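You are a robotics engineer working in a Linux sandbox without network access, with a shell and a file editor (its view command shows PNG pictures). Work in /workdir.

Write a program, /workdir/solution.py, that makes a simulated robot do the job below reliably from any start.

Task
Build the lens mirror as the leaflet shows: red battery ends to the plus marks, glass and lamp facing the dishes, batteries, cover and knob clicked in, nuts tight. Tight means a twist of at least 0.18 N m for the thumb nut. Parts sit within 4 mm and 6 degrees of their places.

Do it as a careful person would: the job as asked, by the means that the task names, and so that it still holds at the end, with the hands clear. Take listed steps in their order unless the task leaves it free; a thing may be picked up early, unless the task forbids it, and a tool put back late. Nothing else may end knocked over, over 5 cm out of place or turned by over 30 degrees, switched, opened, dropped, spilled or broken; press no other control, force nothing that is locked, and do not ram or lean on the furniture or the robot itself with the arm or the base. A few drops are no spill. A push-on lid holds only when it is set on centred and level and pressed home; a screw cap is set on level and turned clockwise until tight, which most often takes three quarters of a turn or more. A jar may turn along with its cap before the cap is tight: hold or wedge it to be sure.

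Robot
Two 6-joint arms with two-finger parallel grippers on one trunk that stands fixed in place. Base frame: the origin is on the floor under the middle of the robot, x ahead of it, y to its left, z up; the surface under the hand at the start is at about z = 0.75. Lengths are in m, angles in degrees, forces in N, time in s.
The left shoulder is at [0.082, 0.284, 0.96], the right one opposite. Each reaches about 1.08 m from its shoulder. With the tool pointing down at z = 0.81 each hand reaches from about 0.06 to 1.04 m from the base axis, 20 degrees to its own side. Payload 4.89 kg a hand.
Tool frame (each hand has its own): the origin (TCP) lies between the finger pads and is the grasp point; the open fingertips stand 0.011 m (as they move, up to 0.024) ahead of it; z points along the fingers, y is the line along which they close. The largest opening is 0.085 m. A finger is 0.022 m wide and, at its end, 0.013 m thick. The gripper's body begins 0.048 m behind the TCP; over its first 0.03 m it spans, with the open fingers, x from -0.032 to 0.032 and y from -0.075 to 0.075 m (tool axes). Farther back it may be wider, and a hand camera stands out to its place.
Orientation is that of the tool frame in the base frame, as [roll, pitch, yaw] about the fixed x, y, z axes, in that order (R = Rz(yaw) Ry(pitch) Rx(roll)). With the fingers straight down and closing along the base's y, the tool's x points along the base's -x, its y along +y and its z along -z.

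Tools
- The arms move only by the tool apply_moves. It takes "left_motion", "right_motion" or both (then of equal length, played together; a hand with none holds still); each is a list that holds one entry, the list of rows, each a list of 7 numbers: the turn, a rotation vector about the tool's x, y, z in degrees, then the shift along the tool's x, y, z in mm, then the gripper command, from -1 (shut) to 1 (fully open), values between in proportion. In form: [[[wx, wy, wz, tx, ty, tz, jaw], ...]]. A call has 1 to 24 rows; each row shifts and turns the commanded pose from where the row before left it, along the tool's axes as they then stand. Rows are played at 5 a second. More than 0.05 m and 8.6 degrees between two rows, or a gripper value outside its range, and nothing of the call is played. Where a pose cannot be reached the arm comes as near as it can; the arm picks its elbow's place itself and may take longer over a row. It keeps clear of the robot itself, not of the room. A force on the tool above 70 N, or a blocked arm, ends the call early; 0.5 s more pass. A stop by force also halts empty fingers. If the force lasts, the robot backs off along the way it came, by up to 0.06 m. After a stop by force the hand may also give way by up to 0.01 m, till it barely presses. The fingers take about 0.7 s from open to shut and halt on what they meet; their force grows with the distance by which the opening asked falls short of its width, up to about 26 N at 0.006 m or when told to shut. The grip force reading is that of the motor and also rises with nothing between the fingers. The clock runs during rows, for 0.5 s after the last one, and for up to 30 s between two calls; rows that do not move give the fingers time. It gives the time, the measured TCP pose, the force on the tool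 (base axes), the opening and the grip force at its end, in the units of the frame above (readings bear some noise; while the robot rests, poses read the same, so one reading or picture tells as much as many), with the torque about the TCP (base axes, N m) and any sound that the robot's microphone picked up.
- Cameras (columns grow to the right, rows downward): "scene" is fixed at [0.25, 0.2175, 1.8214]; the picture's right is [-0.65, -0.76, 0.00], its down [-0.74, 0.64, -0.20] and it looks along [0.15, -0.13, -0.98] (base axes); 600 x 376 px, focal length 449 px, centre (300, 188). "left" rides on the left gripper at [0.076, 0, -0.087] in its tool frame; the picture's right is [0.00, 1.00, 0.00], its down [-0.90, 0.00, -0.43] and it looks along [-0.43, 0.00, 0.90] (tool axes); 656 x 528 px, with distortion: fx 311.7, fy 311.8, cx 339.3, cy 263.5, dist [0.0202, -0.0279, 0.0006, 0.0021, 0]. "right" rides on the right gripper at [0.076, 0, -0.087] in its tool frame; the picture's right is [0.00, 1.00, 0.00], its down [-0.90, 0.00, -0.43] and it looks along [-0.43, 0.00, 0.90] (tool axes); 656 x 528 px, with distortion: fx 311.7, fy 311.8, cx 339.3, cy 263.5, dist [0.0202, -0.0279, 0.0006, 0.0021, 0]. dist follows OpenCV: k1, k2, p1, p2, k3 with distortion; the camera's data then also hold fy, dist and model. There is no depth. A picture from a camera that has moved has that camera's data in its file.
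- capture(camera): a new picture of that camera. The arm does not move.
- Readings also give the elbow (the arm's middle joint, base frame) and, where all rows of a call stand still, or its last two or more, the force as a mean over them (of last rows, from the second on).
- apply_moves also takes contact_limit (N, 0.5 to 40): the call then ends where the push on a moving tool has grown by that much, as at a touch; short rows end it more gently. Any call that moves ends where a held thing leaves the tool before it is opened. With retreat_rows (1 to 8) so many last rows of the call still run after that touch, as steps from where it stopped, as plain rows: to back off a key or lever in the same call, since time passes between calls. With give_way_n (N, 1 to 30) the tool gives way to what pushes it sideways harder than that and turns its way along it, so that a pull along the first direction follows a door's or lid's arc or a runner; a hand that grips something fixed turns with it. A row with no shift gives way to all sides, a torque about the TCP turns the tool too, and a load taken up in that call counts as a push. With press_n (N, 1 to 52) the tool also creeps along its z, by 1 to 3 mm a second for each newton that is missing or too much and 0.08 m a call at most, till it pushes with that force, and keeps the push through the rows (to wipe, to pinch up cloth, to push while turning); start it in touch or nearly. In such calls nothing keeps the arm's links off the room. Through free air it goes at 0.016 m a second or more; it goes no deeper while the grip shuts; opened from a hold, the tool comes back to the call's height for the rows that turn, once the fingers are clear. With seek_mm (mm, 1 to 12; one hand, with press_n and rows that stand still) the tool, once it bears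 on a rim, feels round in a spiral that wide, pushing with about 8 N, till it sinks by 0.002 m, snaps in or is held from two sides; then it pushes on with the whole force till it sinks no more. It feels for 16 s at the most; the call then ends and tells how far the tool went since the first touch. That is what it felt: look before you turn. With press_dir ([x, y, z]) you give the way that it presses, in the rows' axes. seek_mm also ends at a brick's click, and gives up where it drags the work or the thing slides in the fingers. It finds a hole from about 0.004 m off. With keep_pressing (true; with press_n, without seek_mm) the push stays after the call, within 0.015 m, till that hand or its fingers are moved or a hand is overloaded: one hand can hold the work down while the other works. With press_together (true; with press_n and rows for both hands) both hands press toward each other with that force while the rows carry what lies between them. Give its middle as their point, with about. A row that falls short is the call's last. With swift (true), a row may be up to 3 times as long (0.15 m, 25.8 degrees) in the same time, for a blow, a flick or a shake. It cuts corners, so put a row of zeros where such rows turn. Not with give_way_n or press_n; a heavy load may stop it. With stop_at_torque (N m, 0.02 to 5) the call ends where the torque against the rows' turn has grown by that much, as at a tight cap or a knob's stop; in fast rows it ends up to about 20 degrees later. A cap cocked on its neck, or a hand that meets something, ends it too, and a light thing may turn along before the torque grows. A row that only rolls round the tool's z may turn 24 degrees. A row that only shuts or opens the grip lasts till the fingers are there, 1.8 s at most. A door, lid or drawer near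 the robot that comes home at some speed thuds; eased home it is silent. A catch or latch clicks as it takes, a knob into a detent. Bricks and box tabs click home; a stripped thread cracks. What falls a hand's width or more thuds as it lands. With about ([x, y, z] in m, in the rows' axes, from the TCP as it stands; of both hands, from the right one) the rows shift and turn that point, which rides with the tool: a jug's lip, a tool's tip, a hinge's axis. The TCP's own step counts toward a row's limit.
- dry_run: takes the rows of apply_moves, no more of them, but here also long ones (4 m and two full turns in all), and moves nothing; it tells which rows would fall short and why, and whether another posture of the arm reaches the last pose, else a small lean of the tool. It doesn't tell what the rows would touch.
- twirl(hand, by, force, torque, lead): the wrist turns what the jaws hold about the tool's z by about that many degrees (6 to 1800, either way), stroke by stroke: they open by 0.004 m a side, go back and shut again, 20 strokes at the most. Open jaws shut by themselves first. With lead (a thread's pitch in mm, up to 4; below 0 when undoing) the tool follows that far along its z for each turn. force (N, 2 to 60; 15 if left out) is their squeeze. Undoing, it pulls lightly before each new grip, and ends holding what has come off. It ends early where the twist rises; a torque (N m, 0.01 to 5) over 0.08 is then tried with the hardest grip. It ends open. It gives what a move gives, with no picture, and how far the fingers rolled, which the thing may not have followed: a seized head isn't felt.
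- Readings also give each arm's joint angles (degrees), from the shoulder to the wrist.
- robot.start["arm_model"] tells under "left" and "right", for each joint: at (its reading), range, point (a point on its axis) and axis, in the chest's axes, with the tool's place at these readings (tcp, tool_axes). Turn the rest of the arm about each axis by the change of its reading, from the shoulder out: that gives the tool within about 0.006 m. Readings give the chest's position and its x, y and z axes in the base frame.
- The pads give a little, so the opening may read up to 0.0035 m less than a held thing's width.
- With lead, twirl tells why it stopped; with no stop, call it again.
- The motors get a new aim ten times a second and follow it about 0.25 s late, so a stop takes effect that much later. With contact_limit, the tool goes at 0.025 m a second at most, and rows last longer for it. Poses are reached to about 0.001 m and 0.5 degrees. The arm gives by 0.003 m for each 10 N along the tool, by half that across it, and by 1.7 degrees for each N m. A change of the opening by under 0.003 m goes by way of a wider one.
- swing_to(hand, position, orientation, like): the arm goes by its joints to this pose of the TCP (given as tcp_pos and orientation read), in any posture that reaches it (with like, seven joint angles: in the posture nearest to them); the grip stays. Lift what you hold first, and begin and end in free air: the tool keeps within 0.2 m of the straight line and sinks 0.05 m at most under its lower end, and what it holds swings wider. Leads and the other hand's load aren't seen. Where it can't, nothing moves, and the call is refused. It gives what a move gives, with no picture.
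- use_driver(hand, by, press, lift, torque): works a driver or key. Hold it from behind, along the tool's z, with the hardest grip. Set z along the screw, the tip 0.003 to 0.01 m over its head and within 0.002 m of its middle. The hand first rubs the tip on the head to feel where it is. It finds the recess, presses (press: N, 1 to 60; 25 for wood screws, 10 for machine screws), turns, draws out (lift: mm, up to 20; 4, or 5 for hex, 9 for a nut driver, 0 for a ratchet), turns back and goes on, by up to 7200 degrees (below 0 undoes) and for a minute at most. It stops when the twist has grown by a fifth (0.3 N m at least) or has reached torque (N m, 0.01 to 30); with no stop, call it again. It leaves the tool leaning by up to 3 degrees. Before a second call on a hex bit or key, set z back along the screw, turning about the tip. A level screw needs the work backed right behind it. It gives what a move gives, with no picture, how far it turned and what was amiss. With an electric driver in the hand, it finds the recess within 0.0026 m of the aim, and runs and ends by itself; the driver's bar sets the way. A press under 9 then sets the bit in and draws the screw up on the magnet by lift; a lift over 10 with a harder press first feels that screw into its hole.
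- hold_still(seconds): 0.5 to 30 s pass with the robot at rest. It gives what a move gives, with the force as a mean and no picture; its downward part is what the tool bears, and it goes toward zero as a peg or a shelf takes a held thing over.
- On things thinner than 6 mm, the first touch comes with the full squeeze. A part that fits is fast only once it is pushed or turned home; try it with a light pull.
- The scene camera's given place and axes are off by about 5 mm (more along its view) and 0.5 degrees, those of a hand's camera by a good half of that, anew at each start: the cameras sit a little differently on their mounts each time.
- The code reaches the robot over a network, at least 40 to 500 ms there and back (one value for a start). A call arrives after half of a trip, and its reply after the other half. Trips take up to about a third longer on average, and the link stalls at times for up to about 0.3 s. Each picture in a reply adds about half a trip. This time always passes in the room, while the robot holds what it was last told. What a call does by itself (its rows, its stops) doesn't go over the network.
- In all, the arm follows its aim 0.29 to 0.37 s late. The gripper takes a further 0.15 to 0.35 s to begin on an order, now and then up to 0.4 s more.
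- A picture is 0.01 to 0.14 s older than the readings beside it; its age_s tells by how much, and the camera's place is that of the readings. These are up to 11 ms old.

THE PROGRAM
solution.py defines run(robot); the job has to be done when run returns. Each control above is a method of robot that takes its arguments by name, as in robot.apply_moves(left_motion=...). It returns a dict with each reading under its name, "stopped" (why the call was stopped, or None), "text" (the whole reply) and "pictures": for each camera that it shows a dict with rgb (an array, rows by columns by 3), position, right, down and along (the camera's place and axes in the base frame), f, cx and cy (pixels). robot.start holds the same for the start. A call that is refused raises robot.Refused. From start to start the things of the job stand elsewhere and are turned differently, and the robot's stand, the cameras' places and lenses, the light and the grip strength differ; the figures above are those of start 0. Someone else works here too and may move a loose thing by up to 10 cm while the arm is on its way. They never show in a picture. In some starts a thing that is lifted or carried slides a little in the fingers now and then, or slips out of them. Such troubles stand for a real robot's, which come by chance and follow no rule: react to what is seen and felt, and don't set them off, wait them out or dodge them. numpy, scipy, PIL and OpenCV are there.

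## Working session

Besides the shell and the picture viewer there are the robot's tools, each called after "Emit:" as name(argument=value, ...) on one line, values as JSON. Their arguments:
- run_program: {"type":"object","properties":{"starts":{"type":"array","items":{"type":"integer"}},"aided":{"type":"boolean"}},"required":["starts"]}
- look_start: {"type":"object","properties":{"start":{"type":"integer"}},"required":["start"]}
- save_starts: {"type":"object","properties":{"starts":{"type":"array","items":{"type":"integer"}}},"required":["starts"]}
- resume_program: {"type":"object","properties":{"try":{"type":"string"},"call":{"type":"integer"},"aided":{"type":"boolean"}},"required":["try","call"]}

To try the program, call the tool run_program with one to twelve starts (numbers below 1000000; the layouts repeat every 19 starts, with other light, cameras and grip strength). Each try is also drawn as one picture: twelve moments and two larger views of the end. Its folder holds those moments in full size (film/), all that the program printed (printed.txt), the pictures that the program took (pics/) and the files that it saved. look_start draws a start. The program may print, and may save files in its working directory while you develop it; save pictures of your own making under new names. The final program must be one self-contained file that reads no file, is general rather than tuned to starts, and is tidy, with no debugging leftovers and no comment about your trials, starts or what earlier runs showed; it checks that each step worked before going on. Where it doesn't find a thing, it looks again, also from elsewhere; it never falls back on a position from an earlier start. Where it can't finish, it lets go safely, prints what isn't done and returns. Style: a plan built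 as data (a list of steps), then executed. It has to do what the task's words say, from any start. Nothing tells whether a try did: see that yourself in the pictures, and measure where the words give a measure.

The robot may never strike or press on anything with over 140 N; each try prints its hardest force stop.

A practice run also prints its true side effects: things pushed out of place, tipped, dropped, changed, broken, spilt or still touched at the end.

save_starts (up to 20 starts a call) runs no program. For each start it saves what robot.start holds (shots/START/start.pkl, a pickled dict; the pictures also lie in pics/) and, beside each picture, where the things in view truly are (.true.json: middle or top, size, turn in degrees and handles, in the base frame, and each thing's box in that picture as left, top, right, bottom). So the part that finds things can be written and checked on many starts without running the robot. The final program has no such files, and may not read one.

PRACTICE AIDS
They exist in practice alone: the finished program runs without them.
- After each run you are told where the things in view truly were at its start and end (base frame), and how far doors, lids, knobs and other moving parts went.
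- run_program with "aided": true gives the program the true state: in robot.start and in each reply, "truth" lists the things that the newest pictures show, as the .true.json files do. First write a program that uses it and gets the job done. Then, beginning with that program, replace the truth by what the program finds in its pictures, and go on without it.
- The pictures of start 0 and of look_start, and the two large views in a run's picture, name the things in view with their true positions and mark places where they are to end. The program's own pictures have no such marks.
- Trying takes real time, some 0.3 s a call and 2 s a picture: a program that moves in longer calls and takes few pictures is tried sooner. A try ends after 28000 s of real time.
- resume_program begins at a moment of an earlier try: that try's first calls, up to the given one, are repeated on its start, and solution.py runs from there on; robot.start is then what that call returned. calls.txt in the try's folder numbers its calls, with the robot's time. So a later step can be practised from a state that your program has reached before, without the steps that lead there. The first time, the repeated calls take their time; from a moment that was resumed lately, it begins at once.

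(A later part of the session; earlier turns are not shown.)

```bash
cd /workdir; cat src/e_arm.py; cat dev/audit.py
```

```text
# ---------------------------------------------------------------------------------------------------------------
# The arms
# ---------------------------------------------------------------------------------------------------------------

MOST_ROWS = 24


class Trouble(Exception):
    """Something did not go as it should; the step has to be begun anew."""


class Missing(Trouble):
    """A part is nowhere to be found."""


class OutOfReach(Trouble):
    """An arm could not follow its rows."""


def eased(start, goal, spin=None, bend=0.0):
    """The rows' poses for a move through free air (see sweep) that eases in and out."""
    spin = heading(goal @ inverse(start)) if spin is None else spin
    way = np.hypot(distance(start, goal), 4 * np.linalg.norm(bend))
    length = max(way / (45 * MM), (abs(spin) + apart(turn('z', spin) @ start, goal)) / 8)
    count = int(np.ceil(length - 0.002)) + (2 if length > 0.25 else 0)
    paces = np.minimum(np.minimum(np.arange(count) + 1, count - np.arange(count)), 3)
    return sweep(start, goal, np.cumsum(paces) / paces.sum(), spin, bend)


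class Links:
    """An arm's chain of joints, from the robot's own model of it. Poses are in the base frame."""

    def __init__(self, start, side):
        model = start['arm_model'][side]
        self.live = np.ptp(model['range'], axis=1) > 0
        self.rest, self.limits, self.points, self.axes = (np.array(model[key], float)[self.live]
                                                          for key in ('at', 'range', 'point', 'axis'))
        self.chest = with_axes(start['chest position'], start['chest axes'])
        self.tool = with_axes(model['tcp'], model['tool_axes'])

    def chain(self, joints):
        """The tool's pose, and each joint's point and axis."""
        pose, points, axes = self.chest, [], []
        for point, axis, angle in zip(self.points, self.axes, np.radians(joints - self.rest)):
            points.append(carry(pose, point))
            axes.append(pose[:3, :3] @ axis)
            spin = turned(axis * angle)
            pose = pose @ at(point - spin[:3, :3] @ point, spin)
        return pose @ self.tool, np.array(points), np.array(axes)

    def solve(self, goal, joints, anyhow=True):
        """The joint angles for a pose, near the given ones; None where it is out of reach.

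        anyhow: whether it is a goal that the arm may get to by any way. A goal keeps further from the joints' ends
        than a pose on the way, so that there is always a way back from it.
        """
        low, high = (self.limits + np.array([1, -1]) * (5 if anyhow else 3)).T
        for _ in range(16):
            tool, points, axes = self.chain(joints)
            error = np.r_[(goal - tool)[:3, 3], turn_vector(goal @ inverse(tool))]
            if np.abs(error).max() < 2 * MM:
                if anyhow:
                    joints = np.r_[joints[:-1], (joints[-1] + 180) % 360 - 180]
                return joints if ((joints > low) & (joints < high)).all() else None
            slopes = np.c_[np.cross(axes, tool[:3, 3] - points), axes]
            step = np.degrees(np.linalg.solve(slopes @ slopes.T + 1e-4 * np.eye(6), slopes @ error))
            joints = joints + step / max(1.0, np.abs(step[:-1]).max() / 25)
        return None

    def forearm(self, joints):
        """Points along the forearm and the wrist."""
        tool, points, _ = self.chain(joints)
        line = np.vstack([points[2:5], carry(tool, np.array([0, 0, -0.24]))])
        return np.vstack([np.linspace(a, b, 5) for a, b in zip(line, line[1:])])


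class Arm:
    """An arm with its hand and camera. Its poses are in the foot's frame, as far as that is known."""

    def __init__(self, robot, side):
        self.robot, self.side = robot, side
        self.outward = 1 if side == 'left' else -1
        self.links = Links(robot.start, side)
        self.frame, self.camera_error = np.eye(4), np.eye(4)
        self.offset, self.shots = np.zeros(3), []
        self.sounds = ''
        self.read(robot.start)
        self.opening = WIDEST
        self.mount = inverse(self.pose) @ camera_pose(robot.start['pictures'][side])

    @property
    def pose(self):
        return self.frame @ self.reading

    @property
    def home(self):
        """Where the hand waits, out of the other one's way."""
        return self.frame @ shift(0.42, 0.56 * self.outward, 1.1) @ POINTING_DOWN

    def read(self, reply):
        angles = Rotation.from_euler('xyz', reply[f'{self.side}_orientation'], degrees=True)
        self.reading = at(reply[f'{self.side}_tcp_pos'] + self.offset, turned(angles.as_rotvec()))
        self.joints = np.array(reply[f'{self.side}_joint angles'], float)[self.links.live]
        self.gap, self.torque = reply[f'{self.side}_finger_gap'], np.array(reply[f'{self.side}_ft_torque'])
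        self.sounds += ''.join(line for line in reply['text'].splitlines() if line.startswith('heard'))
        return reply

    def joints_for(self, pose, joints=None):
        """The joint angles for a pose: on the way from the given ones, or else by any way."""
        return self.links.solve(inverse(self.frame) @ pose, self.joints if joints is None else joints, joints is None)

    def ask(self, control, **arguments):
        try:
            return getattr(self.robot, control)(**arguments)
        except self.robot.Refused as refusal:
            raise Trouble(f'{control} was refused: {refusal}') from refusal

    def capture(self):
        view = View(self.ask('capture', camera=self.side)['pictures'][self.side], self.mount, self.gap)
        self.shots.append((self.reading, view.tool))
        return view.place(self.frame, self.camera_error)

    def align(self):
        """Makes the pose readings agree with the camera's places, by an offset of the readings and one of the mount."""
        slopes = np.vstack([np.c_[reading[:3, :3], np.eye(3)] for reading, _ in self.shots] + [0.1 * np.eye(6)])
        misses = np.concatenate([(tool - reading)[:3, 3] for reading, tool in self.shots] + [np.zeros(6)])
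        on_tool, self.offset = np.linalg.lstsq(slopes, misses, rcond=None)[0].reshape(2, 3)
        self.mount, self.reading = shift(*on_tool) @ self.mount, shift(*self.offset) @ self.reading

    def motion(self, start, poses):
        """The argument that takes the tool from a start through some poses, a row for each."""
        jaw = float(np.clip(2 * self.opening / WIDEST - 1, -1, 1))
        changes = [inverse(a) @ b for a, b in zip([start] + poses, poses)]
        rows = [[*np.degrees(turn_vector(change)).tolist(), *(change[:3, 3] / MM).tolist(), jaw] for change in changes]
        return {f'{self.side}_motion': [rows]}

    def can_follow(self, poses):
        """Asks the robot whether the tool could go through some poses."""
        picks = np.unique(np.linspace(0, len(poses) - 1, MOST_ROWS).round().astype(int))
        reply = self.ask('dry_run', **self.motion(self.pose, [poses[pick] for pick in picks]))
        return 'fall short' not in reply['text']

    def play(self, poses, **options):
        """Takes the tool through some poses. Returns why it was stopped or fell short, or None."""
        start = self.pose
        for first in range(0, len(poses), MOST_ROWS):
            batch = poses[first:first + MOST_ROWS]
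            reply = self.read(self.ask('apply_moves', **self.motion(start, batch), **options))
            if 'out of reach' in reply['text']:
                raise OutOfReach(f'the {self.side} hand did not reach its aim')
            if reply['stopped']:
                return reply['stopped']
            start = batch[-1]
        return None

    def glide(self, poses, rest=0):
        """Goes through free air, and then rests for some rows."""
        stopped = self.play(poses + (poses[-1:] or [self.pose]) * rest)
        if stopped:
            raise Trouble(f'the {self.side} hand was stopped on its way ({stopped})')

    def go_to(self, goal, rest=0):
        self.glide(eased(self.pose, goal), rest)

    def settle(self, goal):
        """Goes to a goal close by, and corrects until it stands there well."""
        self.go_to(goal, rest=2)
        for _ in range(3):
            if distance(self.pose, goal) < 0.4 * MM and apart(self.pose, goal) < 0.3:
                break
            self.glide(sweep(self.pose, goal, [0.65]), rest=2)

    def feel(self, goal, force, pace):
        """Goes straight towards a goal, by `pace` a row. Returns whether a touch, or the arm's reach, stopped it."""
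        count = int(np.ceil(max(distance(self.pose, goal) / pace, apart(self.pose, goal) / 3))) + 1
        with contextlib.suppress(OutOfReach):
            return bool(self.play(sweep(self.pose, goal, np.arange(1, count + 1) / count), contact_limit=force))
        return True

    def lower(self, depth, force, pace):
        return self.feel(raised(self.pose, -depth), force, pace)

    def press(self, force, **options):
        """Pushes straight down with a force."""
        self.play([self.pose] * 6, press_n=force, press_dir=(-self.pose[2, :3]).tolist(), **options)

    def rise(self, height):
        """Goes straight up. Returns whether something held it back."""
        return self.feel(raised(self.pose, height), 12, 5 * MM)

    def twirl(self, degrees, pitch, torque):
        """Turns a nut clockwise, stroke by stroke. Returns how far the fingers rolled, and why they stopped."""
        reply = self.read(self.ask('twirl', hand=self.side, by=degrees, lead=pitch / MM, torque=torque))
        self.opening = self.gap
        return reply['fingers rolled'], reply['stopped']

    def wring(self, degrees, torque):
        """Turns the hand clockwise, a little at a time, until it feels a twist. Returns the greatest twist it felt."""
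        readings, most = [0.0], 0.0
        for _ in range(degrees // 3):
            self.glide([self.pose @ turn('z', 3)], rest=2)
            readings.append(self.torque[2])
            most = max(most, np.mean(readings[-2:]))
            if most >= torque:
                break
        return most

    def set_opening(self, opening):
        if opening != self.opening:
            self.opening = opening
            self.play([self.pose])


import sys,re,glob,pickle,cv2,numpy as np
from lib import *
runs=sorted(glob.glob(f'/workdir/runs/{sys.argv[1]}_start*'),key=lambda r:int(r.split('start')[1]))
tiles=[]
for r in runs:
    t=open(r+'/trace.txt').read()
    steps=re.split(r'STEP ',t)[1:]
    snaps={}
    for s in steps:
        n=s.split('\n')[0]; snaps[n]=snaps.get(n,0)+s.count('snap')
    print(r[-11:], 'wrung',re.findall(r'WRUNG ([\d.]+)',t), 'snaps',[v for k,v in snaps.items() if 'batt' in k or 'knob' in k], 'other snaps',sum(v for k,v in snaps.items() if not('batt' in k or 'knob' in k)), 'heard',sorted(set(re.findall(r"heard: ([a-z ,]+)",t))), t.strip().split('\n')[-1])
    D=[(f,pickle.load(open(f,'rb'))) for f in sorted(glob.glob(r+'/v*.pkl'))]
    def top(step,pts,size):
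        f,d=[(f,d) for f,d in D if d['step']==step][-1]
        pic=dict(d['picture'],rgb=cv2.imread(f[:-3]+'png')[:,:,::-1]); v=View(pic,d['mount'],d['gap']).place(d['frame'],d['error'])
        x0,x1,y0,y1,z=pts
        g=np.stack(np.meshgrid(np.linspace(x1,x0,size[0]),np.linspace(y1,y0,size[1]),[z],indexing='ij'),-1)[:,:,0]*MM
        return cv2.remap(v.pixels,v.project(g).astype(np.float32),None,cv2.INTER_CUBIC)[:,:,::-1]
    a=top('right battery',(-75,75,-95,95,-5),(200,253)); b=top('green dish',(-75,75,-95,95,4),(200,253))
    tile=np.ascontiguousarray(np.hstack([a,b])); cv2.putText(tile,r.split('start')[1],(3,16),0,0.6,(0,0,255),2); tiles.append(tile)
while len(tiles)%3: tiles.append(tiles[0]*0)
cv2.imwrite('/workdir/tmp/audit.png',np.vstack([np.hstack(tiles[i:i+3]) for i in range(0,len(tiles),3)]))
```

Emit:
run_program(starts=[43,44,45,46,47,48,49,50,51,52,53,54], aided=false)

```text
start 43: the program ran to its end; ended at 1705 s after 770 calls; force stops 0; side effects: none; picture: runs/020_start43/film.png
truly, at the start (base frame, m): grooved post middle [0.518, 0.184, 0.853], turned -90.0 degrees; lens dish middle [0.579, -0.315, 0.761], turned 129.0 degrees; grooved post middle [0.518, 0.114, 0.853], turned -90.0 degrees; lens dish middle [0.604, -0.135, 0.758], turned -81.0 degrees; round mirror middle [0.518, -0.283, 0.819], turned -90.0 degrees; lamp bar middle [0.384, -0.247, 0.763], turned 146.0 degrees; battery middle [0.363, 0.094, 0.763], turned -103.0 degrees; battery middle [0.529, 0.01, 0.763], turned 3.0 degrees; battery middle [0.606, 0.127, 0.757], turned 68.0 degrees; thumb nut middle [0.28, 0.064, 0.757], turned -98.0 degrees; thumb nut middle [0.478, 0.274, 0.757], turned 101.0 degrees; battery cover middle [0.366, 0.28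, 0.761], turned 44.0 degrees; dimmer knob middle [0.339, -0.384, 0.762], turned -163.0 degrees; mirror leaflet middle [0.75, -0.187, 0.883], turned -90.0 degrees; mirror foot middle [0.423, -0.071, 0.775], turned -90.0 degrees; mirror board middle [0.433, -0.071, 0.766], turned -90.0 degrees
truly, at the end (base frame, m): grooved post middle [0.419, -0.143, 0.857], turned 89.0 degrees; lens dish middle [0.382, -0.023, 0.786], turned 165.0 degrees; grooved post middle [0.42, 0.001, 0.857], turned -92.0 degrees; lens dish middle [0.381, -0.119, 0.786], turned -85.0 degrees; round mirror middle [0.42, -0.071, 0.859], turned -90.0 degrees; lamp bar middle [0.417, -0.072, 0.933], turned -90.0 degrees; thumb nut middle [0.42, 0.005, 0.947], turned -131.0 degrees; thumb nut middle [0.419, -0.147, 0.947], turned 24.0 degrees; battery cover middle [0.459, -0.071, 0.79], turned 90.0 degrees; dimmer knob middle [0.382, -0.071, 0.792], turned -99.0 degrees; bottle brush middle [0.428, -0.595, 0.812], turned -90.0 degrees; short peg middle [0.468, -0.55, 0.78], turned -90.0 degrees; long peg middle [0.543, -0.535, 0.795], turned -90.0 degrees; long peg middle [0.543, -0.595, 0.795], turned -90.0 degrees; washed cap middle [0.361, -0.535, 0.767], turned -90.0 degrees; short peg middle [0.468, -0.64, 0.78], turned -90.0 degrees
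truly, parts that move: brown mailer right inner wall turns from 90 (shut) to 0 (open) degrees: -0 at the start, -0 to -0 on the way, -0 at the end; brown mailer right wall top turns from 90 (shut) to 0 (open) degrees: -0 at the start, -0 to -0 on the way, -0 at the end; brown mailer right outer wall turns from 90 (shut) to 0 (open) degrees: -0 at the start, -0 to -0 on the way, -0 at the end
done: middle battery
done: left battery
done: right battery
done: battery cover
  dimmer knob: the knob is no longer where it was
done: dimmer knob
done: blue dish
done: green dish
done: right post
done: left post
done: mirror
done: lamp bar
done: right nut
done: left nut
the lens mirror is built

start 44: the program ran to its end; ended at 1789 s after 821 calls; force stops 0; side effects: none; picture: runs/020_start44/film.png
truly, at the start (base frame, m): grooved post middle [0.568, 0.184, 0.853], turned -90.0 degrees; lens dish middle [0.341, -0.042, 0.761], turned 93.0 degrees; grooved post middle [0.568, 0.114, 0.853], turned -90.0 degrees; lens dish middle [0.591, 0.035, 0.764], turned -144.0 degrees; round mirror middle [0.568, -0.283, 0.819], turned -90.0 degrees; lamp bar middle [0.456, -0.425, 0.757], turned 176.0 degrees; battery middle [0.501, 0.224, 0.763], turned 97.0 degrees; battery middle [0.502, 0.29, 0.757], turned 1.0 degrees; battery middle [0.568, -0.06, 0.763], turned 175.0 degrees; thumb nut middle [0.438, 0.232, 0.763], turned -124.0 degrees; thumb nut middle [0.635, 0.162, 0.757], turned -124.0 degrees; battery cover middle [0.622, -0.157, 0.763], turned -97.0 degrees; dimmer knob middle [0.601, -0.238, 0.763], turned 5.0 degrees; mirror foot middle [0.473, -0.071, 0.775], turned -90.0 degrees; mirror board middle [0.483, -0.071, 0.766], turned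 -90.0 degrees; wipes box middle [0.513, 0.43, 0.758], turned -95.0 degrees
truly, at the end (base frame, m): grooved post middle [0.469, -0.143, 0.857], turned 89.0 degrees; lens dish middle [0.431, -0.024, 0.786], turned 59.0 degrees; grooved post middle [0.469, 0.001, 0.857], turned -92.0 degrees; lens dish middle [0.432, -0.119, 0.786], turned -159.0 degrees; round mirror middle [0.469, -0.072, 0.859], turned -90.0 degrees; lamp bar middle [0.467, -0.071, 0.933], turned -90.0 degrees; thumb nut middle [0.469, -0.147, 0.947], turned 176.0 degrees; thumb nut middle [0.469, 0.005, 0.947], turned -170.0 degrees; battery cover middle [0.508, -0.071, 0.79], turned -90.0 degrees; dimmer knob middle [0.431, -0.071, 0.792], turned 33.0 degrees; bottle brush middle [0.478, -0.595, 0.812], turned -90.0 degrees; washed cap middle [0.411, -0.535, 0.767], turned -90.0 degrees; washed cap middle [0.411, -0.595, 0.767], turned -90.0 degrees; short peg middle [0.518, -0.55, 0.78], turned -90.0 degrees; washed cap middle [0.411, -0.655, 0.767], turned -90.0 degrees; short peg middle [0.518, -0.64, 0.78], turned -90.0 degrees
truly, parts that move: brown mailer right inner wall turns from 90 (shut) to 0 (open) degrees: -0 at the start, -0 to -0 on the way, -0 at the end; brown mailer right wall top turns from 90 (shut) to 0 (open) degrees: -0 at the start, -0 to -0 on the way, -0 at the end; brown mailer right outer wall turns from 90 (shut) to 0 (open) degrees: -0 at the start, -0 to -0 on the way, -0 at the end
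done: middle battery
done: left battery
  right battery: the fingers met something on their way to the battery
done: right battery
done: battery cover
done: dimmer knob
done: blue dish
done: green dish
done: right post
done: left post
done: mirror
done: lamp bar
done: right nut
done: left nut
the lens mirror is built

start 45: the program ran to its end; ended at 1712 s after 722 calls; force stops 0; side effects: none; picture: runs/020_start45/film.png
truly, at the start (base frame, m): grooved post middle [0.568, 0.134, 0.853], turned -90.0 degrees; lens dish middle [0.329, -0.4, 0.758], turned 12.0 degrees; grooved post middle [0.568, 0.064, 0.853], turned -90.0 degrees; lens dish middle [0.34, -0.194, 0.761], turned -124.0 degrees; round mirror middle [0.568, -0.333, 0.819], turned -90.0 degrees; lamp bar middle [0.476, -0.333, 0.763], turned -90.0 degrees; battery middle [0.419, 0.208, 0.76], turned 7.0 degrees; battery middle [0.606, 0.212, 0.757], turned -108.0 degrees; battery middle [0.49, 0.168, 0.763], turned 35.0 degrees; thumb nut middle [0.441, 0.276, 0.757], turned 133.0 degrees; thumb nut middle [0.319, 0.09, 0.757], turned -122.0 degrees; battery cover middle [0.627, -0.099, 0.763], turned -62.0 degrees; dimmer knob middle [0.328, -0.258, 0.757], turned -100.0 degrees; wipes box middle [0.513, 0.38, 0.758], turned -95.0 degrees; mirror foot middle [0.473, -0.121, 0.775], turned -90.0 degrees; mirror board middle [0.483, -0.121, 0.766], turned -90.0 degrees
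truly, at the end (base frame, m): grooved post middle [0.469, -0.193, 0.857], turned 89.0 degrees; lens dish middle [0.432, -0.073, 0.786], turned 74.0 degrees; grooved post middle [0.47, -0.049, 0.857], turned -92.0 degrees; lens dish middle [0.432, -0.168, 0.786], turned -158.0 degrees; round mirror middle [0.469, -0.121, 0.859], turned -90.0 degrees; lamp bar middle [0.467, -0.121, 0.933], turned -90.0 degrees; thumb nut middle [0.47, -0.045, 0.947], turned 69.0 degrees; thumb nut middle [0.469, -0.197, 0.947], turned -169.0 degrees; battery cover middle [0.508, -0.121, 0.79], turned -91.0 degrees; dimmer knob middle [0.431, -0.121, 0.792], turned -72.0 degrees; bottle brush middle [0.478, -0.645, 0.812], turned -90.0 degrees; washed cap middle [0.411, -0.585, 0.767], turned -90.0 degrees; short peg middle [0.518, -0.6, 0.78], turned -90.0 degrees; washed cap middle [0.411, -0.645, 0.767], turned -90.0 degrees; brown mailer right outer wall middle [0.446, 0.567, 0.751], turned to -0.0 degrees (shut 90.0, open 0.0); brown mailer right inner wall middle [0.446, 0.504, 0.751], turned to -0.0 degrees (shut 90.0, open 0.0)
truly, parts that move: brown mailer right outer wall turns from 90 (shut) to 0 (open) degrees: -0 at the start, -0 to -0 on the way, -0 at the end; brown mailer right wall top turns from 90 (shut) to 0 (open) degrees: -0 at the start, -0 to -0 on the way, -0 at the end; brown mailer right front ear turns from 90 (shut) to 0 (open) degrees: -0 at the start, -0 to -0 on the way, -0 at the end; brown mailer right inner wall turns from 90 (shut) to 0 (open) degrees: -0 at the start, -0 to -0 on the way, -0 at the end
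done: middle battery
done: left battery
done: right battery
done: battery cover
done: dimmer knob
done: blue dish
done: green dish
done: right post
done: left post
done: mirror
done: lamp bar
done: right nut
done: left nut
the lens mirror is built

start 46: the program ran to its end; ended at 1588 s after 721 calls; force stops 0; side effects: none; picture: runs/020_start46/film.png
truly, at the start (base frame, m): grooved post middle [0.518, 0.284, 0.853], turned -90.0 degrees; lens dish middle [0.575, -0.246, 0.761], turned -65.0 degrees; grooved post middle [0.518, 0.214, 0.853], turned -90.0 degrees; lens dish middle [0.26, -0.112, 0.758], turned -71.0 degrees; round mirror middle [0.518, -0.183, 0.819], turned -90.0 degrees; lamp bar middle [0.441, -0.306, 0.757], turned -171.0 degrees; battery middle [0.269, 0.138, 0.757], turned 135.0 degrees; battery middle [0.277, 0.31, 0.757], turned 43.0 degrees; battery middle [0.278, -0.035, 0.757], turned 83.0 degrees; thumb nut middle [0.586, 0.096, 0.757], turned 22.0 degrees; thumb nut middle [0.345, 0.19, 0.763], turned -90.0 degrees; battery cover middle [0.451, 0.309, 0.764], turned 108.0 degrees; dimmer knob middle [0.268, -0.267, 0.757], turned -107.0 degrees; mirror leaflet middle [0.772, -0.095, 0.883], turned -105.0 degrees; long peg middle [0.543, -0.435, 0.795], turned -90.0 degrees; long peg middle [0.543, -0.495, 0.795], turned -90.0 degrees
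truly, at the end (base frame, m): grooved post middle [0.42, -0.043, 0.857], turned 88.0 degrees; lens dish middle [0.383, 0.077, 0.786], turned -15.0 degrees; grooved post middle [0.42, 0.101, 0.857], turned -92.0 degrees; lens dish middle [0.382, -0.018, 0.786], turned -75.0 degrees; round mirror middle [0.42, 0.03, 0.859], turned -90.0 degrees; lamp bar middle [0.417, 0.03, 0.933], turned -90.0 degrees; thumb nut middle [0.42, -0.047, 0.947], turned -26.0 degrees; thumb nut middle [0.42, 0.105, 0.947], turned -135.0 degrees; battery cover middle [0.459, 0.029, 0.79], turned 89.0 degrees; dimmer knob middle [0.382, 0.029, 0.792], turned -94.0 degrees; bottle brush middle [0.428, -0.495, 0.812], turned -90.0 degrees; short peg middle [0.468, -0.54, 0.78], turned -90.0 degrees; long peg middle [0.543, -0.555, 0.795], turned -90.0 degrees; washed cap middle [0.361, -0.555, 0.767], turned -90.0 degrees; long peg middle [0.543, -0.495, 0.795], turned -90.0 degrees; washed cap middle [0.361, -0.495, 0.767], turned -90.0 degrees
truly, parts that move: brown mailer right inner wall turns from 90 (shut) to 0 (open) degrees: -0 at the start, -0 to -0 on the way, -0 at the end
done: middle battery
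done: left battery
done: right battery
done: battery cover
done: dimmer knob
done: blue dish
done: green dish
done: right post
done: left post
done: mirror
done: lamp bar
done: right nut
done: left nut
the lens mirror is built

start 47: the program ran to its end; ended at 1709 s after 805 calls; force stops 0; side effects: none; picture: runs/020_start47/film.png
truly, at the start (base frame, m): grooved post middle [0.518, 0.184, 0.853], turned -90.0 degrees; lens dish middle [0.62, -0.201, 0.758], turned 34.0 degrees; grooved post middle [0.518, 0.114, 0.853], turned -90.0 degrees; lens dish middle [0.58, -0.024, 0.758], turned -78.0 degrees; round mirror middle [0.518, -0.283, 0.819], turned -90.0 degrees; lamp bar middle [0.426, -0.283, 0.763], turned -90.0 degrees; battery middle [0.47, 0.053, 0.763], turned 89.0 degrees; battery middle [0.276, -0.028, 0.757], turned -89.0 degrees; battery middle [0.323, 0.26, 0.757], turned 93.0 degrees; thumb nut middle [0.317, -0.157, 0.763], turned 81.0 degrees; thumb nut middle [0.283, -0.214, 0.757], turned 150.0 degrees; battery cover middle [0.438, 0.229, 0.764], turned 54.0 degrees; dimmer knob middle [0.473, -0.309, 0.763], turned -36.0 degrees; long peg middle [0.543, -0.535, 0.795], turned -90.0 degrees; mirror leaflet middle [0.799, -0.145, 0.883], turned -80.0 degrees; long peg middle [0.543, -0.595, 0.795], turned -90.0 degrees
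truly, at the end (base frame, m): grooved post middle [0.418, -0.143, 0.857], turned 89.0 degrees; lens dish middle [0.382, -0.022, 0.786], turned 43.0 degrees; grooved post middle [0.42, 0.001, 0.858], turned -92.0 degrees; lens dish middle [0.381, -0.119, 0.786], turned -124.0 degrees; round mirror middle [0.419, -0.071, 0.859], turned -90.0 degrees; lamp bar middle [0.416, -0.071, 0.933], turned -90.0 degrees; thumb nut middle [0.42, 0.005, 0.947], turned 65.0 degrees; thumb nut middle [0.418, -0.147, 0.947], turned 123.0 degrees; battery cover middle [0.458, -0.071, 0.79], turned 89.0 degrees; dimmer knob middle [0.381, -0.071, 0.792], turned -8.0 degrees; bottle brush middle [0.428, -0.595, 0.812], turned -90.0 degrees; short peg middle [0.468, -0.55, 0.78], turned -90.0 degrees; long peg middle [0.543, -0.535, 0.795], turned -90.0 degrees; long peg middle [0.543, -0.595, 0.795], turned -90.0 degrees; short peg middle [0.468, -0.64, 0.78], turned -90.0 degrees; washed cap middle [0.361, -0.535, 0.767], turned -90.0 degrees
truly, parts that move: brown mailer right inner wall turns from 90 (shut) to 0 (open) degrees: -0 at the start, -0 to -0 on the way, -0 at the end; brown mailer right wall top turns from 90 (shut) to 0 (open) degrees: -0 at the start, -0 to -0 on the way, -0 at the end; brown mailer right outer wall turns from 90 (shut) to 0 (open) degrees: -0 at the start, -0 to -0 on the way, -0 at the end; brown mailer right back ear turns from 90 (shut) to 0 (open) degrees: 0 at the start, 0 to 0 on the way, 0 at the end
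done: middle battery
done: left battery
done: right battery
done: battery cover
done: dimmer knob
done: blue dish
done: green dish
done: right post
done: left post
done: mirror
done: lamp bar
done: right nut
done: left nut
the lens mirror is built

start 48: the program ran to its end; ended at 1833 s after 787 calls; force stops 0; side effects: none; picture: runs/020_start48/film.png
truly, at the start (base frame, m): grooved post middle [0.618, 0.234, 0.853], turned -90.0 degrees; lens dish middle [0.676, -0.143, 0.761], turned 130.0 degrees; grooved post middle [0.618, 0.164, 0.853], turned -90.0 degrees; lens dish middle [0.396, -0.259, 0.762], turned 37.0 degrees; round mirror middle [0.618, -0.233, 0.819], turned -90.0 degrees; lamp bar middle [0.488, -0.238, 0.763], turned 103.0 degrees; battery middle [0.391, 0.244, 0.757], turned -178.0 degrees; battery middle [0.569, 0.21, 0.763], turned 71.0 degrees; battery middle [0.709, 0.047, 0.757], turned 34.0 degrees; thumb nut middle [0.372, 0.072, 0.757], turned 180.0 degrees; thumb nut middle [0.38, 0.16, 0.757], turned -107.0 degrees; battery cover middle [0.394, -0.087, 0.763], turned -76.0 degrees; dimmer knob middle [0.382, -0.395, 0.757], turned -164.0 degrees; mirror leaflet middle [0.863, -0.095, 0.883], turned -87.0 degrees; long peg middle [0.643, -0.485, 0.795], turned -90.0 degrees; short peg middle [0.568, -0.5, 0.78], turned -90.0 degrees
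truly, at the end (base frame, m): grooved post middle [0.52, -0.093, 0.857], turned 88.0 degrees; lens dish middle [0.483, 0.028, 0.786], turned 148.0 degrees; grooved post middle [0.521, 0.051, 0.857], turned -92.0 degrees; lens dish middle [0.482, -0.069, 0.786], turned 92.0 degrees; round mirror middle [0.521, -0.021, 0.859], turned -90.0 degrees; lamp bar middle [0.518, -0.02, 0.933], turned -90.0 degrees; thumb nut middle [0.521, 0.055, 0.947], turned 161.0 degrees; thumb nut middle [0.52, -0.097, 0.947], turned -153.0 degrees; battery cover middle [0.559, -0.021, 0.79], turned -91.0 degrees; dimmer knob middle [0.482, -0.021, 0.792], turned -120.0 degrees; bottle brush middle [0.528, -0.545, 0.812], turned -90.0 degrees; washed cap middle [0.461, -0.545, 0.767], turned -90.0 degrees; washed cap middle [0.461, -0.605, 0.767], turned -90.0 degrees; washed cap middle [0.461, -0.485, 0.767], turned -90.0 degrees; short peg middle [0.568, -0.59, 0.78], turned -90.0 degrees; short peg middle [0.568, -0.5, 0.78], turned -90.0 degrees
truly, parts that move: brown mailer right inner wall turns from 90 (shut) to 0 (open) degrees: -0 at the start, -0 to -0 on the way, -0 at the end; brown mailer right wall top turns from 90 (shut) to 0 (open) degrees: -0 at the start, -0 to -0 on the way, -0 at the end
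  middle battery: the battery is no longer where it was
done: middle battery
done: left battery
done: right battery
done: battery cover
done: dimmer knob
done: blue dish
done: green dish
done: right post
done: left post
done: mirror
done: lamp bar
done: right nut
done: left nut
the lens mirror is built

start 49: the program ran to its end; ended at 1777 s after 793 calls; force stops 0; side effects: none; picture: runs/020_start49/film.png
truly, at the start (base frame, m): grooved post middle [0.518, 0.234, 0.853], turned -90.0 degrees; lens dish middle [0.396, -0.263, 0.764], turned -16.0 degrees; grooved post middle [0.518, 0.164, 0.853], turned -90.0 degrees; lens dish middle [0.558, -0.072, 0.764], turned 49.0 degrees; round mirror middle [0.518, -0.233, 0.819], turned -90.0 degrees; lamp bar middle [0.459, -0.26, 0.763], turned 83.0 degrees; battery middle [0.253, 0.008, 0.757], turned 53.0 degrees; battery middle [0.328, 0.326, 0.757], turned -112.0 degrees; battery middle [0.269, 0.155, 0.757], turned 175.0 degrees; thumb nut middle [0.535, 0.32, 0.757], turned -138.0 degrees; thumb nut middle [0.314, 0.244, 0.763], turned 94.0 degrees; battery cover middle [0.656, 0.167, 0.758], turned 47.0 degrees; dimmer knob middle [0.566, -0.212, 0.762], turned 8.0 degrees; mirror leaflet middle [0.717, -0.156, 0.883], turned -93.0 degrees; mirror foot middle [0.423, -0.021, 0.775], turned -90.0 degrees; mirror board middle [0.433, -0.021, 0.766], turned -90.0 degrees
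truly, at the end (base frame, m): grooved post middle [0.419, -0.093, 0.857], turned 88.0 degrees; lens dish middle [0.38, 0.027, 0.786], turned 14.0 degrees; grooved post middle [0.419, 0.051, 0.857], turned -92.0 degrees; lens dish middle [0.381, -0.069, 0.786], turned 18.0 degrees; round mirror middle [0.419, -0.021, 0.859], turned -90.0 degrees; lamp bar middle [0.416, -0.022, 0.933], turned -90.0 degrees; thumb nut middle [0.419, -0.097, 0.947], turned 149.0 degrees; thumb nut middle [0.419, 0.055, 0.947], turned 37.0 degrees; battery cover middle [0.458, -0.021, 0.79], turned 90.0 degrees; dimmer knob middle [0.381, -0.021, 0.792], turned 34.0 degrees; bottle brush middle [0.428, -0.545, 0.812], turned -90.0 degrees; short peg middle [0.468, -0.59, 0.78], turned -90.0 degrees; short peg middle [0.468, -0.5, 0.78], turned -90.0 degrees; long peg middle [0.543, -0.545, 0.795], turned -90.0 degrees; washed cap middle [0.361, -0.545, 0.767], turned -90.0 degrees; long peg middle [0.543, -0.605, 0.795], turned -90.0 degrees
truly, parts that move: brown mailer right inner wall turns from 90 (shut) to 0 (open) degrees: -0 at the start, -0 to -0 on the way, -0 at the end
done: middle battery
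  left battery: the battery did not come up with the fingers
done: left battery
done: right battery
done: battery cover
done: dimmer knob
done: blue dish
done: green dish
done: right post
done: left post
done: mirror
  lamp bar: the lamp bar did not come up with the fingers
done: lamp bar
done: right nut
done: left nut
the lens mirror is built

start 50: the program ran to its end; ended at 1621 s after 749 calls; force stops 0; side effects: none; picture: runs/020_start50/film.png
truly, at the start (base frame, m): grooved post middle [0.668, 0.134, 0.853], turned -90.0 degrees; lens dish middle [0.733, -0.238, 0.758], turned 13.0 degrees; grooved post middle [0.668, 0.064, 0.853], turned -90.0 degrees; lens dish middle [0.471, -0.157, 0.764], turned -179.0 degrees; round mirror middle [0.668, -0.333, 0.819], turned -90.0 degrees; lamp bar middle [0.538, -0.392, 0.763], turned 171.0 degrees; battery middle [0.582, 0.21, 0.76], turned 170.0 degrees; battery middle [0.538, 0.208, 0.76], turned -27.0 degrees; battery middle [0.644, 0.199, 0.757], turned -98.0 degrees; thumb nut middle [0.448, -0.013, 0.76], turned 165.0 degrees; thumb nut middle [0.419, 0.183, 0.757], turned -23.0 degrees; battery cover middle [0.755, 0.016, 0.76], turned -9.0 degrees; dimmer knob middle [0.414, -0.152, 0.757], turned 122.0 degrees; mirror foot middle [0.573, -0.121, 0.775], turned -90.0 degrees; lens box middle [0.508, 0.385, 0.759], turned -86.0 degrees; wipes box middle [0.613, 0.38, 0.758], turned -95.0 degrees
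truly, at the end (base frame, m): grooved post middle [0.569, -0.193, 0.857], turned 89.0 degrees; lens dish middle [0.532, -0.073, 0.786], turned 37.0 degrees; grooved post middle [0.57, -0.049, 0.857], turned -92.0 degrees; lens dish middle [0.532, -0.169, 0.786], turned -148.0 degrees; round mirror middle [0.569, -0.121, 0.859], turned -90.0 degrees; lamp bar middle [0.566, -0.121, 0.933], turned -90.0 degrees; thumb nut middle [0.57, -0.045, 0.947], turned 148.0 degrees; thumb nut middle [0.569, -0.197, 0.947], turned -87.0 degrees; battery cover middle [0.608, -0.121, 0.79], turned -90.0 degrees; dimmer knob middle [0.531, -0.121, 0.792], turned 120.0 degrees; bottle brush middle [0.578, -0.645, 0.812], turned -90.0 degrees; washed cap middle [0.511, -0.585, 0.767], turned -90.0 degrees; washed cap middle [0.511, -0.645, 0.767], turned -90.0 degrees; brown mailer right outer wall middle [0.546, 0.567, 0.751], turned to -0.0 degrees (shut 90.0, open 0.0); brown mailer right wall top middle [0.546, 0.535, 0.751], turned to -0.0 degrees (shut 90.0, open 0.0); brown mailer front wall middle [0.466, 0.68, 0.751], turned to 0.0 degrees (shut 90.0, open 0.0)
truly, parts that move: brown mailer right front ear turns from 90 (shut) to 0 (open) degrees: -0 at the start, -0 to -0 on the way, -0 at the end; brown mailer right outer wall turns from 90 (shut) to 0 (open) degrees: -0 at the start, -0 to -0 on the way, -0 at the end; brown mailer right wall top turns from 90 (shut) to 0 (open) degrees: -0 at the start, -0 to -0 on the way, -0 at the end; brown mailer right inner wall turns from 90 (shut) to 0 (open) degrees: -0 at the start, -0 to -0 on the way, -0 at the end; brown mailer front wall turns from 90 (shut) to 0 (open) degrees: 0 at the start, 0 to 0 on the way, 0 at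 the end
done: middle battery
done: left battery
done: right battery
done: battery cover
done: dimmer knob
done: blue dish
done: green dish
done: right post
done: left post
done: mirror
done: lamp bar
done: right nut
done: left nut
the lens mirror is built

start 51: the program ran to its end; ended at 2747 s after 1005 calls; force stops 0; side effects: none; picture: runs/020_start51/film.png
truly, at the start (base frame, m): grooved post middle [0.568, 0.284, 0.853], turned -90.0 degrees; lens dish middle [0.508, -0.235, 0.764], turned 41.0 degrees; grooved post middle [0.568, 0.214, 0.853], turned -90.0 degrees; lens dish middle [0.671, -0.059, 0.758], turned -148.0 degrees; round mirror middle [0.568, -0.183, 0.819], turned -90.0 degrees; lamp bar middle [0.324, -0.197, 0.757], turned -88.0 degrees; battery middle [0.458, 0.295, 0.763], turned 77.0 degrees; battery middle [0.601, 0.181, 0.763], turned -3.0 degrees; battery middle [0.429, -0.087, 0.763], turned 82.0 degrees; thumb nut middle [0.335, 0.027, 0.757], turned 23.0 degrees; thumb nut middle [0.317, 0.179, 0.757], turned -114.0 degrees; battery cover middle [0.638, 0.332, 0.762], turned -68.0 degrees; dimmer knob middle [0.522, -0.121, 0.763], turned 134.0 degrees; mirror foot middle [0.473, 0.029, 0.775], turned -90.0 degrees; wipes box middle [0.513, 0.53, 0.758], turned -95.0 degrees; mirror board middle [0.483, 0.029, 0.766], turned -90.0 degrees
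truly, at the end (base frame, m): grooved post middle [0.469, -0.043, 0.857], turned 90.0 degrees; lens dish middle [0.431, 0.077, 0.786], turned 10.0 degrees; grooved post middle [0.469, 0.101, 0.857], turned -90.0 degrees; lens dish middle [0.431, -0.018, 0.786], turned 166.0 degrees; round mirror middle [0.511, -0.206, 0.772], turned -138.0 degrees; lamp bar middle [0.324, -0.197, 0.757], turned -88.0 degrees; battery cover middle [0.508, 0.029, 0.79], turned -90.0 degrees; dimmer knob middle [0.431, 0.029, 0.792], turned 166.0 degrees; bottle brush middle [0.478, -0.495, 0.812], turned -90.0 degrees; washed cap middle [0.411, -0.555, 0.767], turned -90.0 degrees; washed cap middle [0.411, -0.495, 0.767], turned -90.0 degrees; short peg middle [0.518, -0.54, 0.78], turned -90.0 degrees; washed cap middle [0.411, -0.435, 0.767], turned -90.0 degrees; wipes box middle [0.513, 0.53, 0.758], turned -95.0 degrees; long peg middle [0.593, -0.555, 0.795], turned -90.0 degrees; short peg middle [0.518, -0.45, 0.78], turned -90.0 degrees
truly, parts that move: brown mailer right inner wall turns from 90 (shut) to 0 (open) degrees: -0 at the start, -0 to -0 on the way, -0 at the end
done: middle battery
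  left battery: the battery is no longer where it was
done: left battery
done: right battery
done: battery cover
done: dimmer knob
done: blue dish
done: green dish
  right post: the left hand was stopped on its way (stopped in row 20 (left hand): the held thing left the tool; the commanded pose is now the measured one)
done: right post
done: left post
  mirror: the mirror is not to be made out in the fingers
  the mirror is not to be made out in the fingers
  mirror: the fingers had no room at the mirror
  mirror: the fingers had no room at the mirror
  mirror: the mirror did not come up with the fingers
  mirror: the mirror did not come up with the fingers
  mirror: the mirror is no longer where it was
  mirror: the mirror is no longer where it was
not done: mirror, lamp bar, right nut, left nut

start 52: the program ran to its end; ended at 1685 s after 772 calls; force stops 0; side effects: none; picture: runs/020_start52/film.png
truly, at the start (base frame, m): grooved post middle [0.618, 0.134, 0.853], turned -90.0 degrees; lens dish middle [0.404, -0.461, 0.758], turned 152.0 degrees; grooved post middle [0.618, 0.064, 0.853], turned -90.0 degrees; lens dish middle [0.526, -0.323, 0.764], turned 57.0 degrees; round mirror middle [0.618, -0.333, 0.819], turned -90.0 degrees; lamp bar middle [0.711, -0.299, 0.757], turned -89.0 degrees; battery middle [0.401, 0.067, 0.762], turned 98.0 degrees; battery middle [0.495, 0.117, 0.763], turned 154.0 degrees; battery middle [0.649, 0.099, 0.763], turned 3.0 degrees; thumb nut middle [0.677, -0.106, 0.757], turned -95.0 degrees; thumb nut middle [0.526, 0.223, 0.757], turned -77.0 degrees; battery cover middle [0.743, 0.113, 0.758], turned 89.0 degrees; dimmer knob middle [0.668, -0.326, 0.761], turned -132.0 degrees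; long peg middle [0.643, -0.585, 0.795], turned -90.0 degrees; mirror foot middle [0.523, -0.121, 0.775], turned -90.0 degrees; bottle brush middle [0.528, -0.645, 0.812], turned -90.0 degrees
truly, at the end (base frame, m): grooved post middle [0.519, -0.193, 0.857], turned 88.0 degrees; lens dish middle [0.481, -0.072, 0.786], turned -160.0 degrees; grooved post middle [0.52, -0.049, 0.857], turned -92.0 degrees; lens dish middle [0.482, -0.169, 0.786], turned 99.0 degrees; round mirror middle [0.52, -0.121, 0.859], turned -90.0 degrees; lamp bar middle [0.517, -0.12, 0.933], turned -90.0 degrees; thumb nut middle [0.52, -0.045, 0.947], turned -130.0 degrees; thumb nut middle [0.519, -0.197, 0.947], turned -139.0 degrees; battery cover middle [0.558, -0.121, 0.79], turned 89.0 degrees; dimmer knob middle [0.481, -0.121, 0.792], turned -135.0 degrees; bottle brush middle [0.528, -0.645, 0.812], turned -90.0 degrees; washed cap middle [0.461, -0.585, 0.767], turned -90.0 degrees; washed cap middle [0.461, -0.645, 0.767], turned -90.0 degrees; brown mailer right outer wall middle [0.496, 0.567, 0.751], turned to -0.0 degrees (shut 90.0, open 0.0); short peg middle [0.568, -0.6, 0.78], turned -90.0 degrees; brown mailer right wall top middle [0.496, 0.535, 0.751], turned to -0.0 degrees (shut 90.0, open 0.0)
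truly, parts that move: brown mailer right outer wall turns from 90 (shut) to 0 (open) degrees: -0 at the start, -0 to -0 on the way, -0 at the end; brown mailer right wall top turns from 90 (shut) to 0 (open) degrees: -0 at the start, -0 to -0 on the way, -0 at the end; brown mailer right inner wall turns from 90 (shut) to 0 (open) degrees: -0 at the start, -0 to -0 on the way, -0 at the end; brown mailer right front ear turns from 90 (shut) to 0 (open) degrees: -0 at the start, -0 to -0 on the way, -0 at the end
done: middle battery
done: left battery
done: right battery
done: battery cover
done: dimmer knob
done: blue dish
done: green dish
done: right post
done: left post
done: mirror
done: lamp bar
done: right nut
done: left nut
the lens mirror is built

start 53: the program ran to its end; ended at 1790 s after 767 calls; force stops 0; side effects: none; picture: runs/020_start53/film.png
truly, at the start (base frame, m): grooved post middle [0.518, 0.284, 0.853], turned -90.0 degrees; lens dish middle [0.303, -0.323, 0.758], turned 110.0 degrees; grooved post middle [0.518, 0.214, 0.853], turned -90.0 degrees; lens dish middle [0.263, 0.091, 0.758], turned -30.0 degrees; round mirror middle [0.518, -0.183, 0.819], turned -90.0 degrees; lamp bar middle [0.622, -0.007, 0.757], turned -82.0 degrees; battery middle [0.429, 0.297, 0.763], turned -56.0 degrees; battery middle [0.502, 0.164, 0.763], turned 152.0 degrees; battery middle [0.268, -0.023, 0.757], turned 50.0 degrees; thumb nut middle [0.287, 0.261, 0.757], turned -96.0 degrees; thumb nut middle [0.612, 0.294, 0.757], turned 115.0 degrees; battery cover middle [0.464, 0.419, 0.758], turned -32.0 degrees; dimmer knob middle [0.301, -0.26, 0.762], turned 31.0 degrees; wipes box middle [0.463, 0.53, 0.758],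 turned -95.0 degrees; mirror foot middle [0.423, 0.029, 0.775], turned -90.0 degrees; mirror board middle [0.433, 0.029, 0.766], turned -90.0 degrees
truly, at the end (base frame, m): grooved post middle [0.42, 0.101, 0.857], turned -92.0 degrees; lens dish middle [0.382, 0.078, 0.786], turned 159.0 degrees; grooved post middle [0.419, -0.043, 0.857], turned 89.0 degrees; lens dish middle [0.382, -0.019, 0.786], turned -48.0 degrees; round mirror middle [0.419, 0.029, 0.859], turned -90.0 degrees; lamp bar middle [0.417, 0.029, 0.933], turned -90.0 degrees; thumb nut middle [0.42, 0.105, 0.947], turned -148.0 degrees; thumb nut middle [0.419, -0.047, 0.947], turned 59.0 degrees; battery cover middle [0.459, 0.029, 0.79], turned -90.0 degrees; dimmer knob middle [0.382, 0.029, 0.792], turned 58.0 degrees; bottle brush middle [0.428, -0.495, 0.812], turned -90.0 degrees; short peg middle [0.468, -0.54, 0.78], turned -90.0 degrees; long peg middle [0.543, -0.555, 0.795], turned -90.0 degrees; washed cap middle [0.361, -0.555, 0.767], turned -90.0 degrees; long peg middle [0.543, -0.495, 0.795], turned -90.0 degrees; washed cap middle [0.361, -0.495, 0.767], turned -90.0 degrees
truly, parts that move: brown mailer right inner wall turns from 90 (shut) to 0 (open) degrees: -0 at the start, -0 to -0 on the way, -0 at the end
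done: middle battery
done: left battery
done: right battery
done: battery cover
done: dimmer knob
done: blue dish
done: green dish
done: right post
done: left post
done: mirror
done: lamp bar
done: right nut
done: left nut
the lens mirror is built

start 54: the program ran to its end; ended at 1593 s after 762 calls; force stops 0; side effects: none; picture: runs/020_start54/film.png
truly, at the start (base frame, m): grooved post middle [0.618, 0.284, 0.853], turned -90.0 degrees; lens dish middle [0.361, -0.221, 0.758], turned 22.0 degrees; grooved post middle [0.618, 0.214, 0.853], turned -90.0 degrees; lens dish middle [0.686, -0.167, 0.758], turned 143.0 degrees; round mirror middle [0.618, -0.183, 0.819], turned -90.0 degrees; lamp bar middle [0.541, -0.343, 0.757], turned -14.0 degrees; battery middle [0.395, 0.314, 0.761], turned 67.0 degrees; battery middle [0.467, 0.354, 0.76], turned -173.0 degrees; battery middle [0.653, 0.308, 0.763], turned -12.0 degrees; thumb nut middle [0.407, 0.02, 0.763], turned 46.0 degrees; thumb nut middle [0.725, 0.108, 0.757], turned -169.0 degrees; battery cover middle [0.562, 0.232, 0.764], turned -95.0 degrees; dimmer knob middle [0.577, -0.193, 0.763], turned -4.0 degrees; wipes box middle [0.563, 0.53, 0.758], turned -95.0 degrees; mirror leaflet middle [0.898, 0.129, 0.883], turned -83.0 degrees; mirror foot middle [0.523, 0.029, 0.775], turned -90.0 degrees
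truly, at the end (base frame, m): grooved post middle [0.518, -0.043, 0.857], turned 89.0 degrees; lens dish middle [0.48, 0.077, 0.786], turned 6.0 degrees; grooved post middle [0.519, 0.101, 0.857], turned -92.0 degrees; lens dish middle [0.481, -0.019, 0.786], turned 108.0 degrees; round mirror middle [0.519, 0.029, 0.859], turned -90.0 degrees; lamp bar middle [0.516, 0.028, 0.933], turned -90.0 degrees; thumb nut middle [0.518, -0.047, 0.947], turned 12.0 degrees; thumb nut middle [0.519, 0.105, 0.947], turned 161.0 degrees; battery cover middle [0.558, 0.029, 0.79], turned -90.0 degrees; dimmer knob middle [0.481, 0.029, 0.792], turned 23.0 degrees; bottle brush middle [0.528, -0.495, 0.812], turned -90.0 degrees; washed cap middle [0.461, -0.555, 0.767], turned -90.0 degrees; washed cap middle [0.461, -0.495, 0.767], turned -90.0 degrees; lens box middle [0.458, 0.535, 0.759], turned -86.0 degrees; washed cap middle [0.461, -0.435, 0.767], turned -90.0 degrees; short peg middle [0.568, -0.54, 0.78], turned -90.0 degrees
truly, parts that move: brown mailer right inner wall turns from 90 (shut) to 0 (open) degrees: -0 at the start, -0 to -0 on the way, -0 at the end
done: middle battery
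done: left battery
done: right battery
done: battery cover
done: dimmer knob
done: blue dish
done: green dish
done: right post
done: left post
done: mirror
done: lamp bar
done: right nut
done: left nut
the lens mirror is built
```

```bash
cd /workdir; grep -n "STEP mirror" runs/020_start51/trace.txt | head; awk '/STEP mirror/{c++} c==1' runs/020_start51/trace.txt | cut -c1-260 | head -90
```

```text
679:[544 1109] STEP mirror
710:[570 1174] STEP mirror
883:[704 1733] STEP mirror
960:[769 1960] STEP mirror
1019:[821 2107] STEP mirror
1080:[876 2255] STEP mirror
1104:[891 2313] STEP mirror
[544 1109] STEP mirror
[544 1109]  placed []
[545 1112]    . r apply 1  [-51.7, -590.0, 314.8] [179.8, 0.4, -179.7] f [0.2, 0.0, -0.3] tz 0.0 gap 0.024 
[547 1118]    . l apply 24  [-49.3, 523.4, 315.6] [-179.9, 0.3, 177.1] f [-0.5, 0.1, -0.2] tz 0.03 gap 0.0853 
[548 1119]    . l apply 1  [-50.7, 530.7, 316.6] [-180.0, 0.3, 179.7] f [0.7, 0.2, 0.0] tz -0.01 gap 0.0853 
[550 1125]    . r apply 21  [94.9, -213.7, 123.8] [-179.7, 0.0, -89.7] f [-1.2, -0.8, -0.4] tz -0.03 gap 0.024 
[550 1125]  GRASP right True part [95.6,-212.3,35.2] [0.2,-0.4,0.0] hold [-0.0,-0.0,45.1] [-180.0,0.0,-90.0] 0.024 0.5
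[551 1125]    pic v079 right drift 0.36
[551 1125]   FIT mirror ['v079'] 2 [168] [153] 0.91 [95.1,-212.2,36.3] [0.2,0.0,-0.0] moved [-0.6,0.1,1.1] [0.0,0.4,-0.0] 
[552 1127]    . r apply 3  [96.0, -212.2, 121.9] [179.8, 0.2, -90.2] f [-0.7, 1.3, 0.3] tz 0.0 gap 0.024 
[553 1129]    . r apply 3  [94.7, -211.8, 122.0] [179.8, 0.2, -90.2] f [0.2, 0.3, -0.5] tz -0.01 gap 0.024 
[554 1130]    . r apply 3  [95.6, -212.5, 121.0] [-179.5, 0.5, -90.2] f [0.5, -0.2, 0.0] tz 0.02 gap 0.024 
[555 1132]    . r apply 3  [95.0, -213.3, 121.7] [179.8, 0.2, -89.7] f [-0.3, 0.0, -0.2] tz -0.02 gap 0.024 
[556 1135]    . r apply 12 {'contact_limit': 6} [94.8, -210.6, 80.5] [-179.9, 0.0, -90.1] f [0.4, 0.6, -0.6] tz 0.0 gap 0.024 
[557 1137]    . r apply 3  [95.2, -212.1, 81.3] [-179.9, 0.0, -90.1] f [0.3, 0.9, 0.1] tz 0.01 gap 0.024 
[558 1138]    . r apply 1  [95.2, -212.1, 81.2] [-179.9, 0.0, -90.1] f [0.0, -0.8, -0.5] tz 0.02 gap 0.0118 
[559 1141]    . r apply 7 {'contact_limit': 12} [95.7, -212.5, 112.7] [-179.9, 0.0, -90.1] f [0.6, -0.2, -0.1] tz -0.02 gap 0.0118 
[559 1141]  LIFTED mirror
[561 1144]    . r apply 10  [76.2, -0.4, 117.6] [-179.4, 0.0, -89.9] f [2.0, -1.0, -1.1] tz 0.11 top 13 gap 0.0118 
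[563 1153]    . r apply 16  [-1.7, 0.5, 217.8] [179.7, 0.0, -90.2] f [3.7, 0.6, -0.3] tz 0.22 top 133 gap 0.0123 
[564 1153]    pic v080 right drift 0.38
[564 1153]   FIT mirror ['v080'] 1.5 [168] [42] 0.25 [-2.3,0.4,172.9] [0.2,0.2,0.4] moved [-0.2,0.3,-0.0] [0.2,-0.0,0.7] 
[564 1153]   HELD 0.25 [168] [-2.3,0.4,172.9] [0.2,0.2,0.4] 3.2 
[564 1153] TROUBLE <run_path>.Trouble: the mirror is not to be made out in the fingers
[566 1163]    . r apply 21  [91.6, -213.1, 121.1] [179.5, 0.0, -90.6] f [-0.3, -1.0, 0.9] tz -0.03 top 139 gap 0.0123 
[567 1163]    pic v081 right drift 0.34
[567 1163]   FIT mirror ['v081'] 1.5 [166] [43] 0.26 [90.9,-213.1,76.3] [0.1,0.4,0.1] moved [-0.2,0.2,-0.0] [0.2,-0.0,0.7] 
[567 1163]   HELD 0.26 [166] [90.9,-213.1,76.3] [0.1,0.4,0.1] 3.7 
[568 1169]    . r apply 24 {'contact_limit': 3} [91.7, -212.9, 121.1] [179.5, 0.0, -90.6] f [0.3, 0.6, 1.4] tz 0.02 gap 0.0123 ['stopped in row 2 (right hand): TOUCH']
[569 1170]    . r apply 1  [91.6, -213.0, 121.1] [179.7, 0.4, -90.6] f [1.2, 0.7, 0.5] tz 0.01 gap 0.0176 
[570 1174]    . r apply 12 {'contact_limit': 12} [91.9, -212.4, 175.8] [179.7, 0.5, -90.6] f [0.4, -0.7, -0.2] tz -0.01 gap 0.0176 
```

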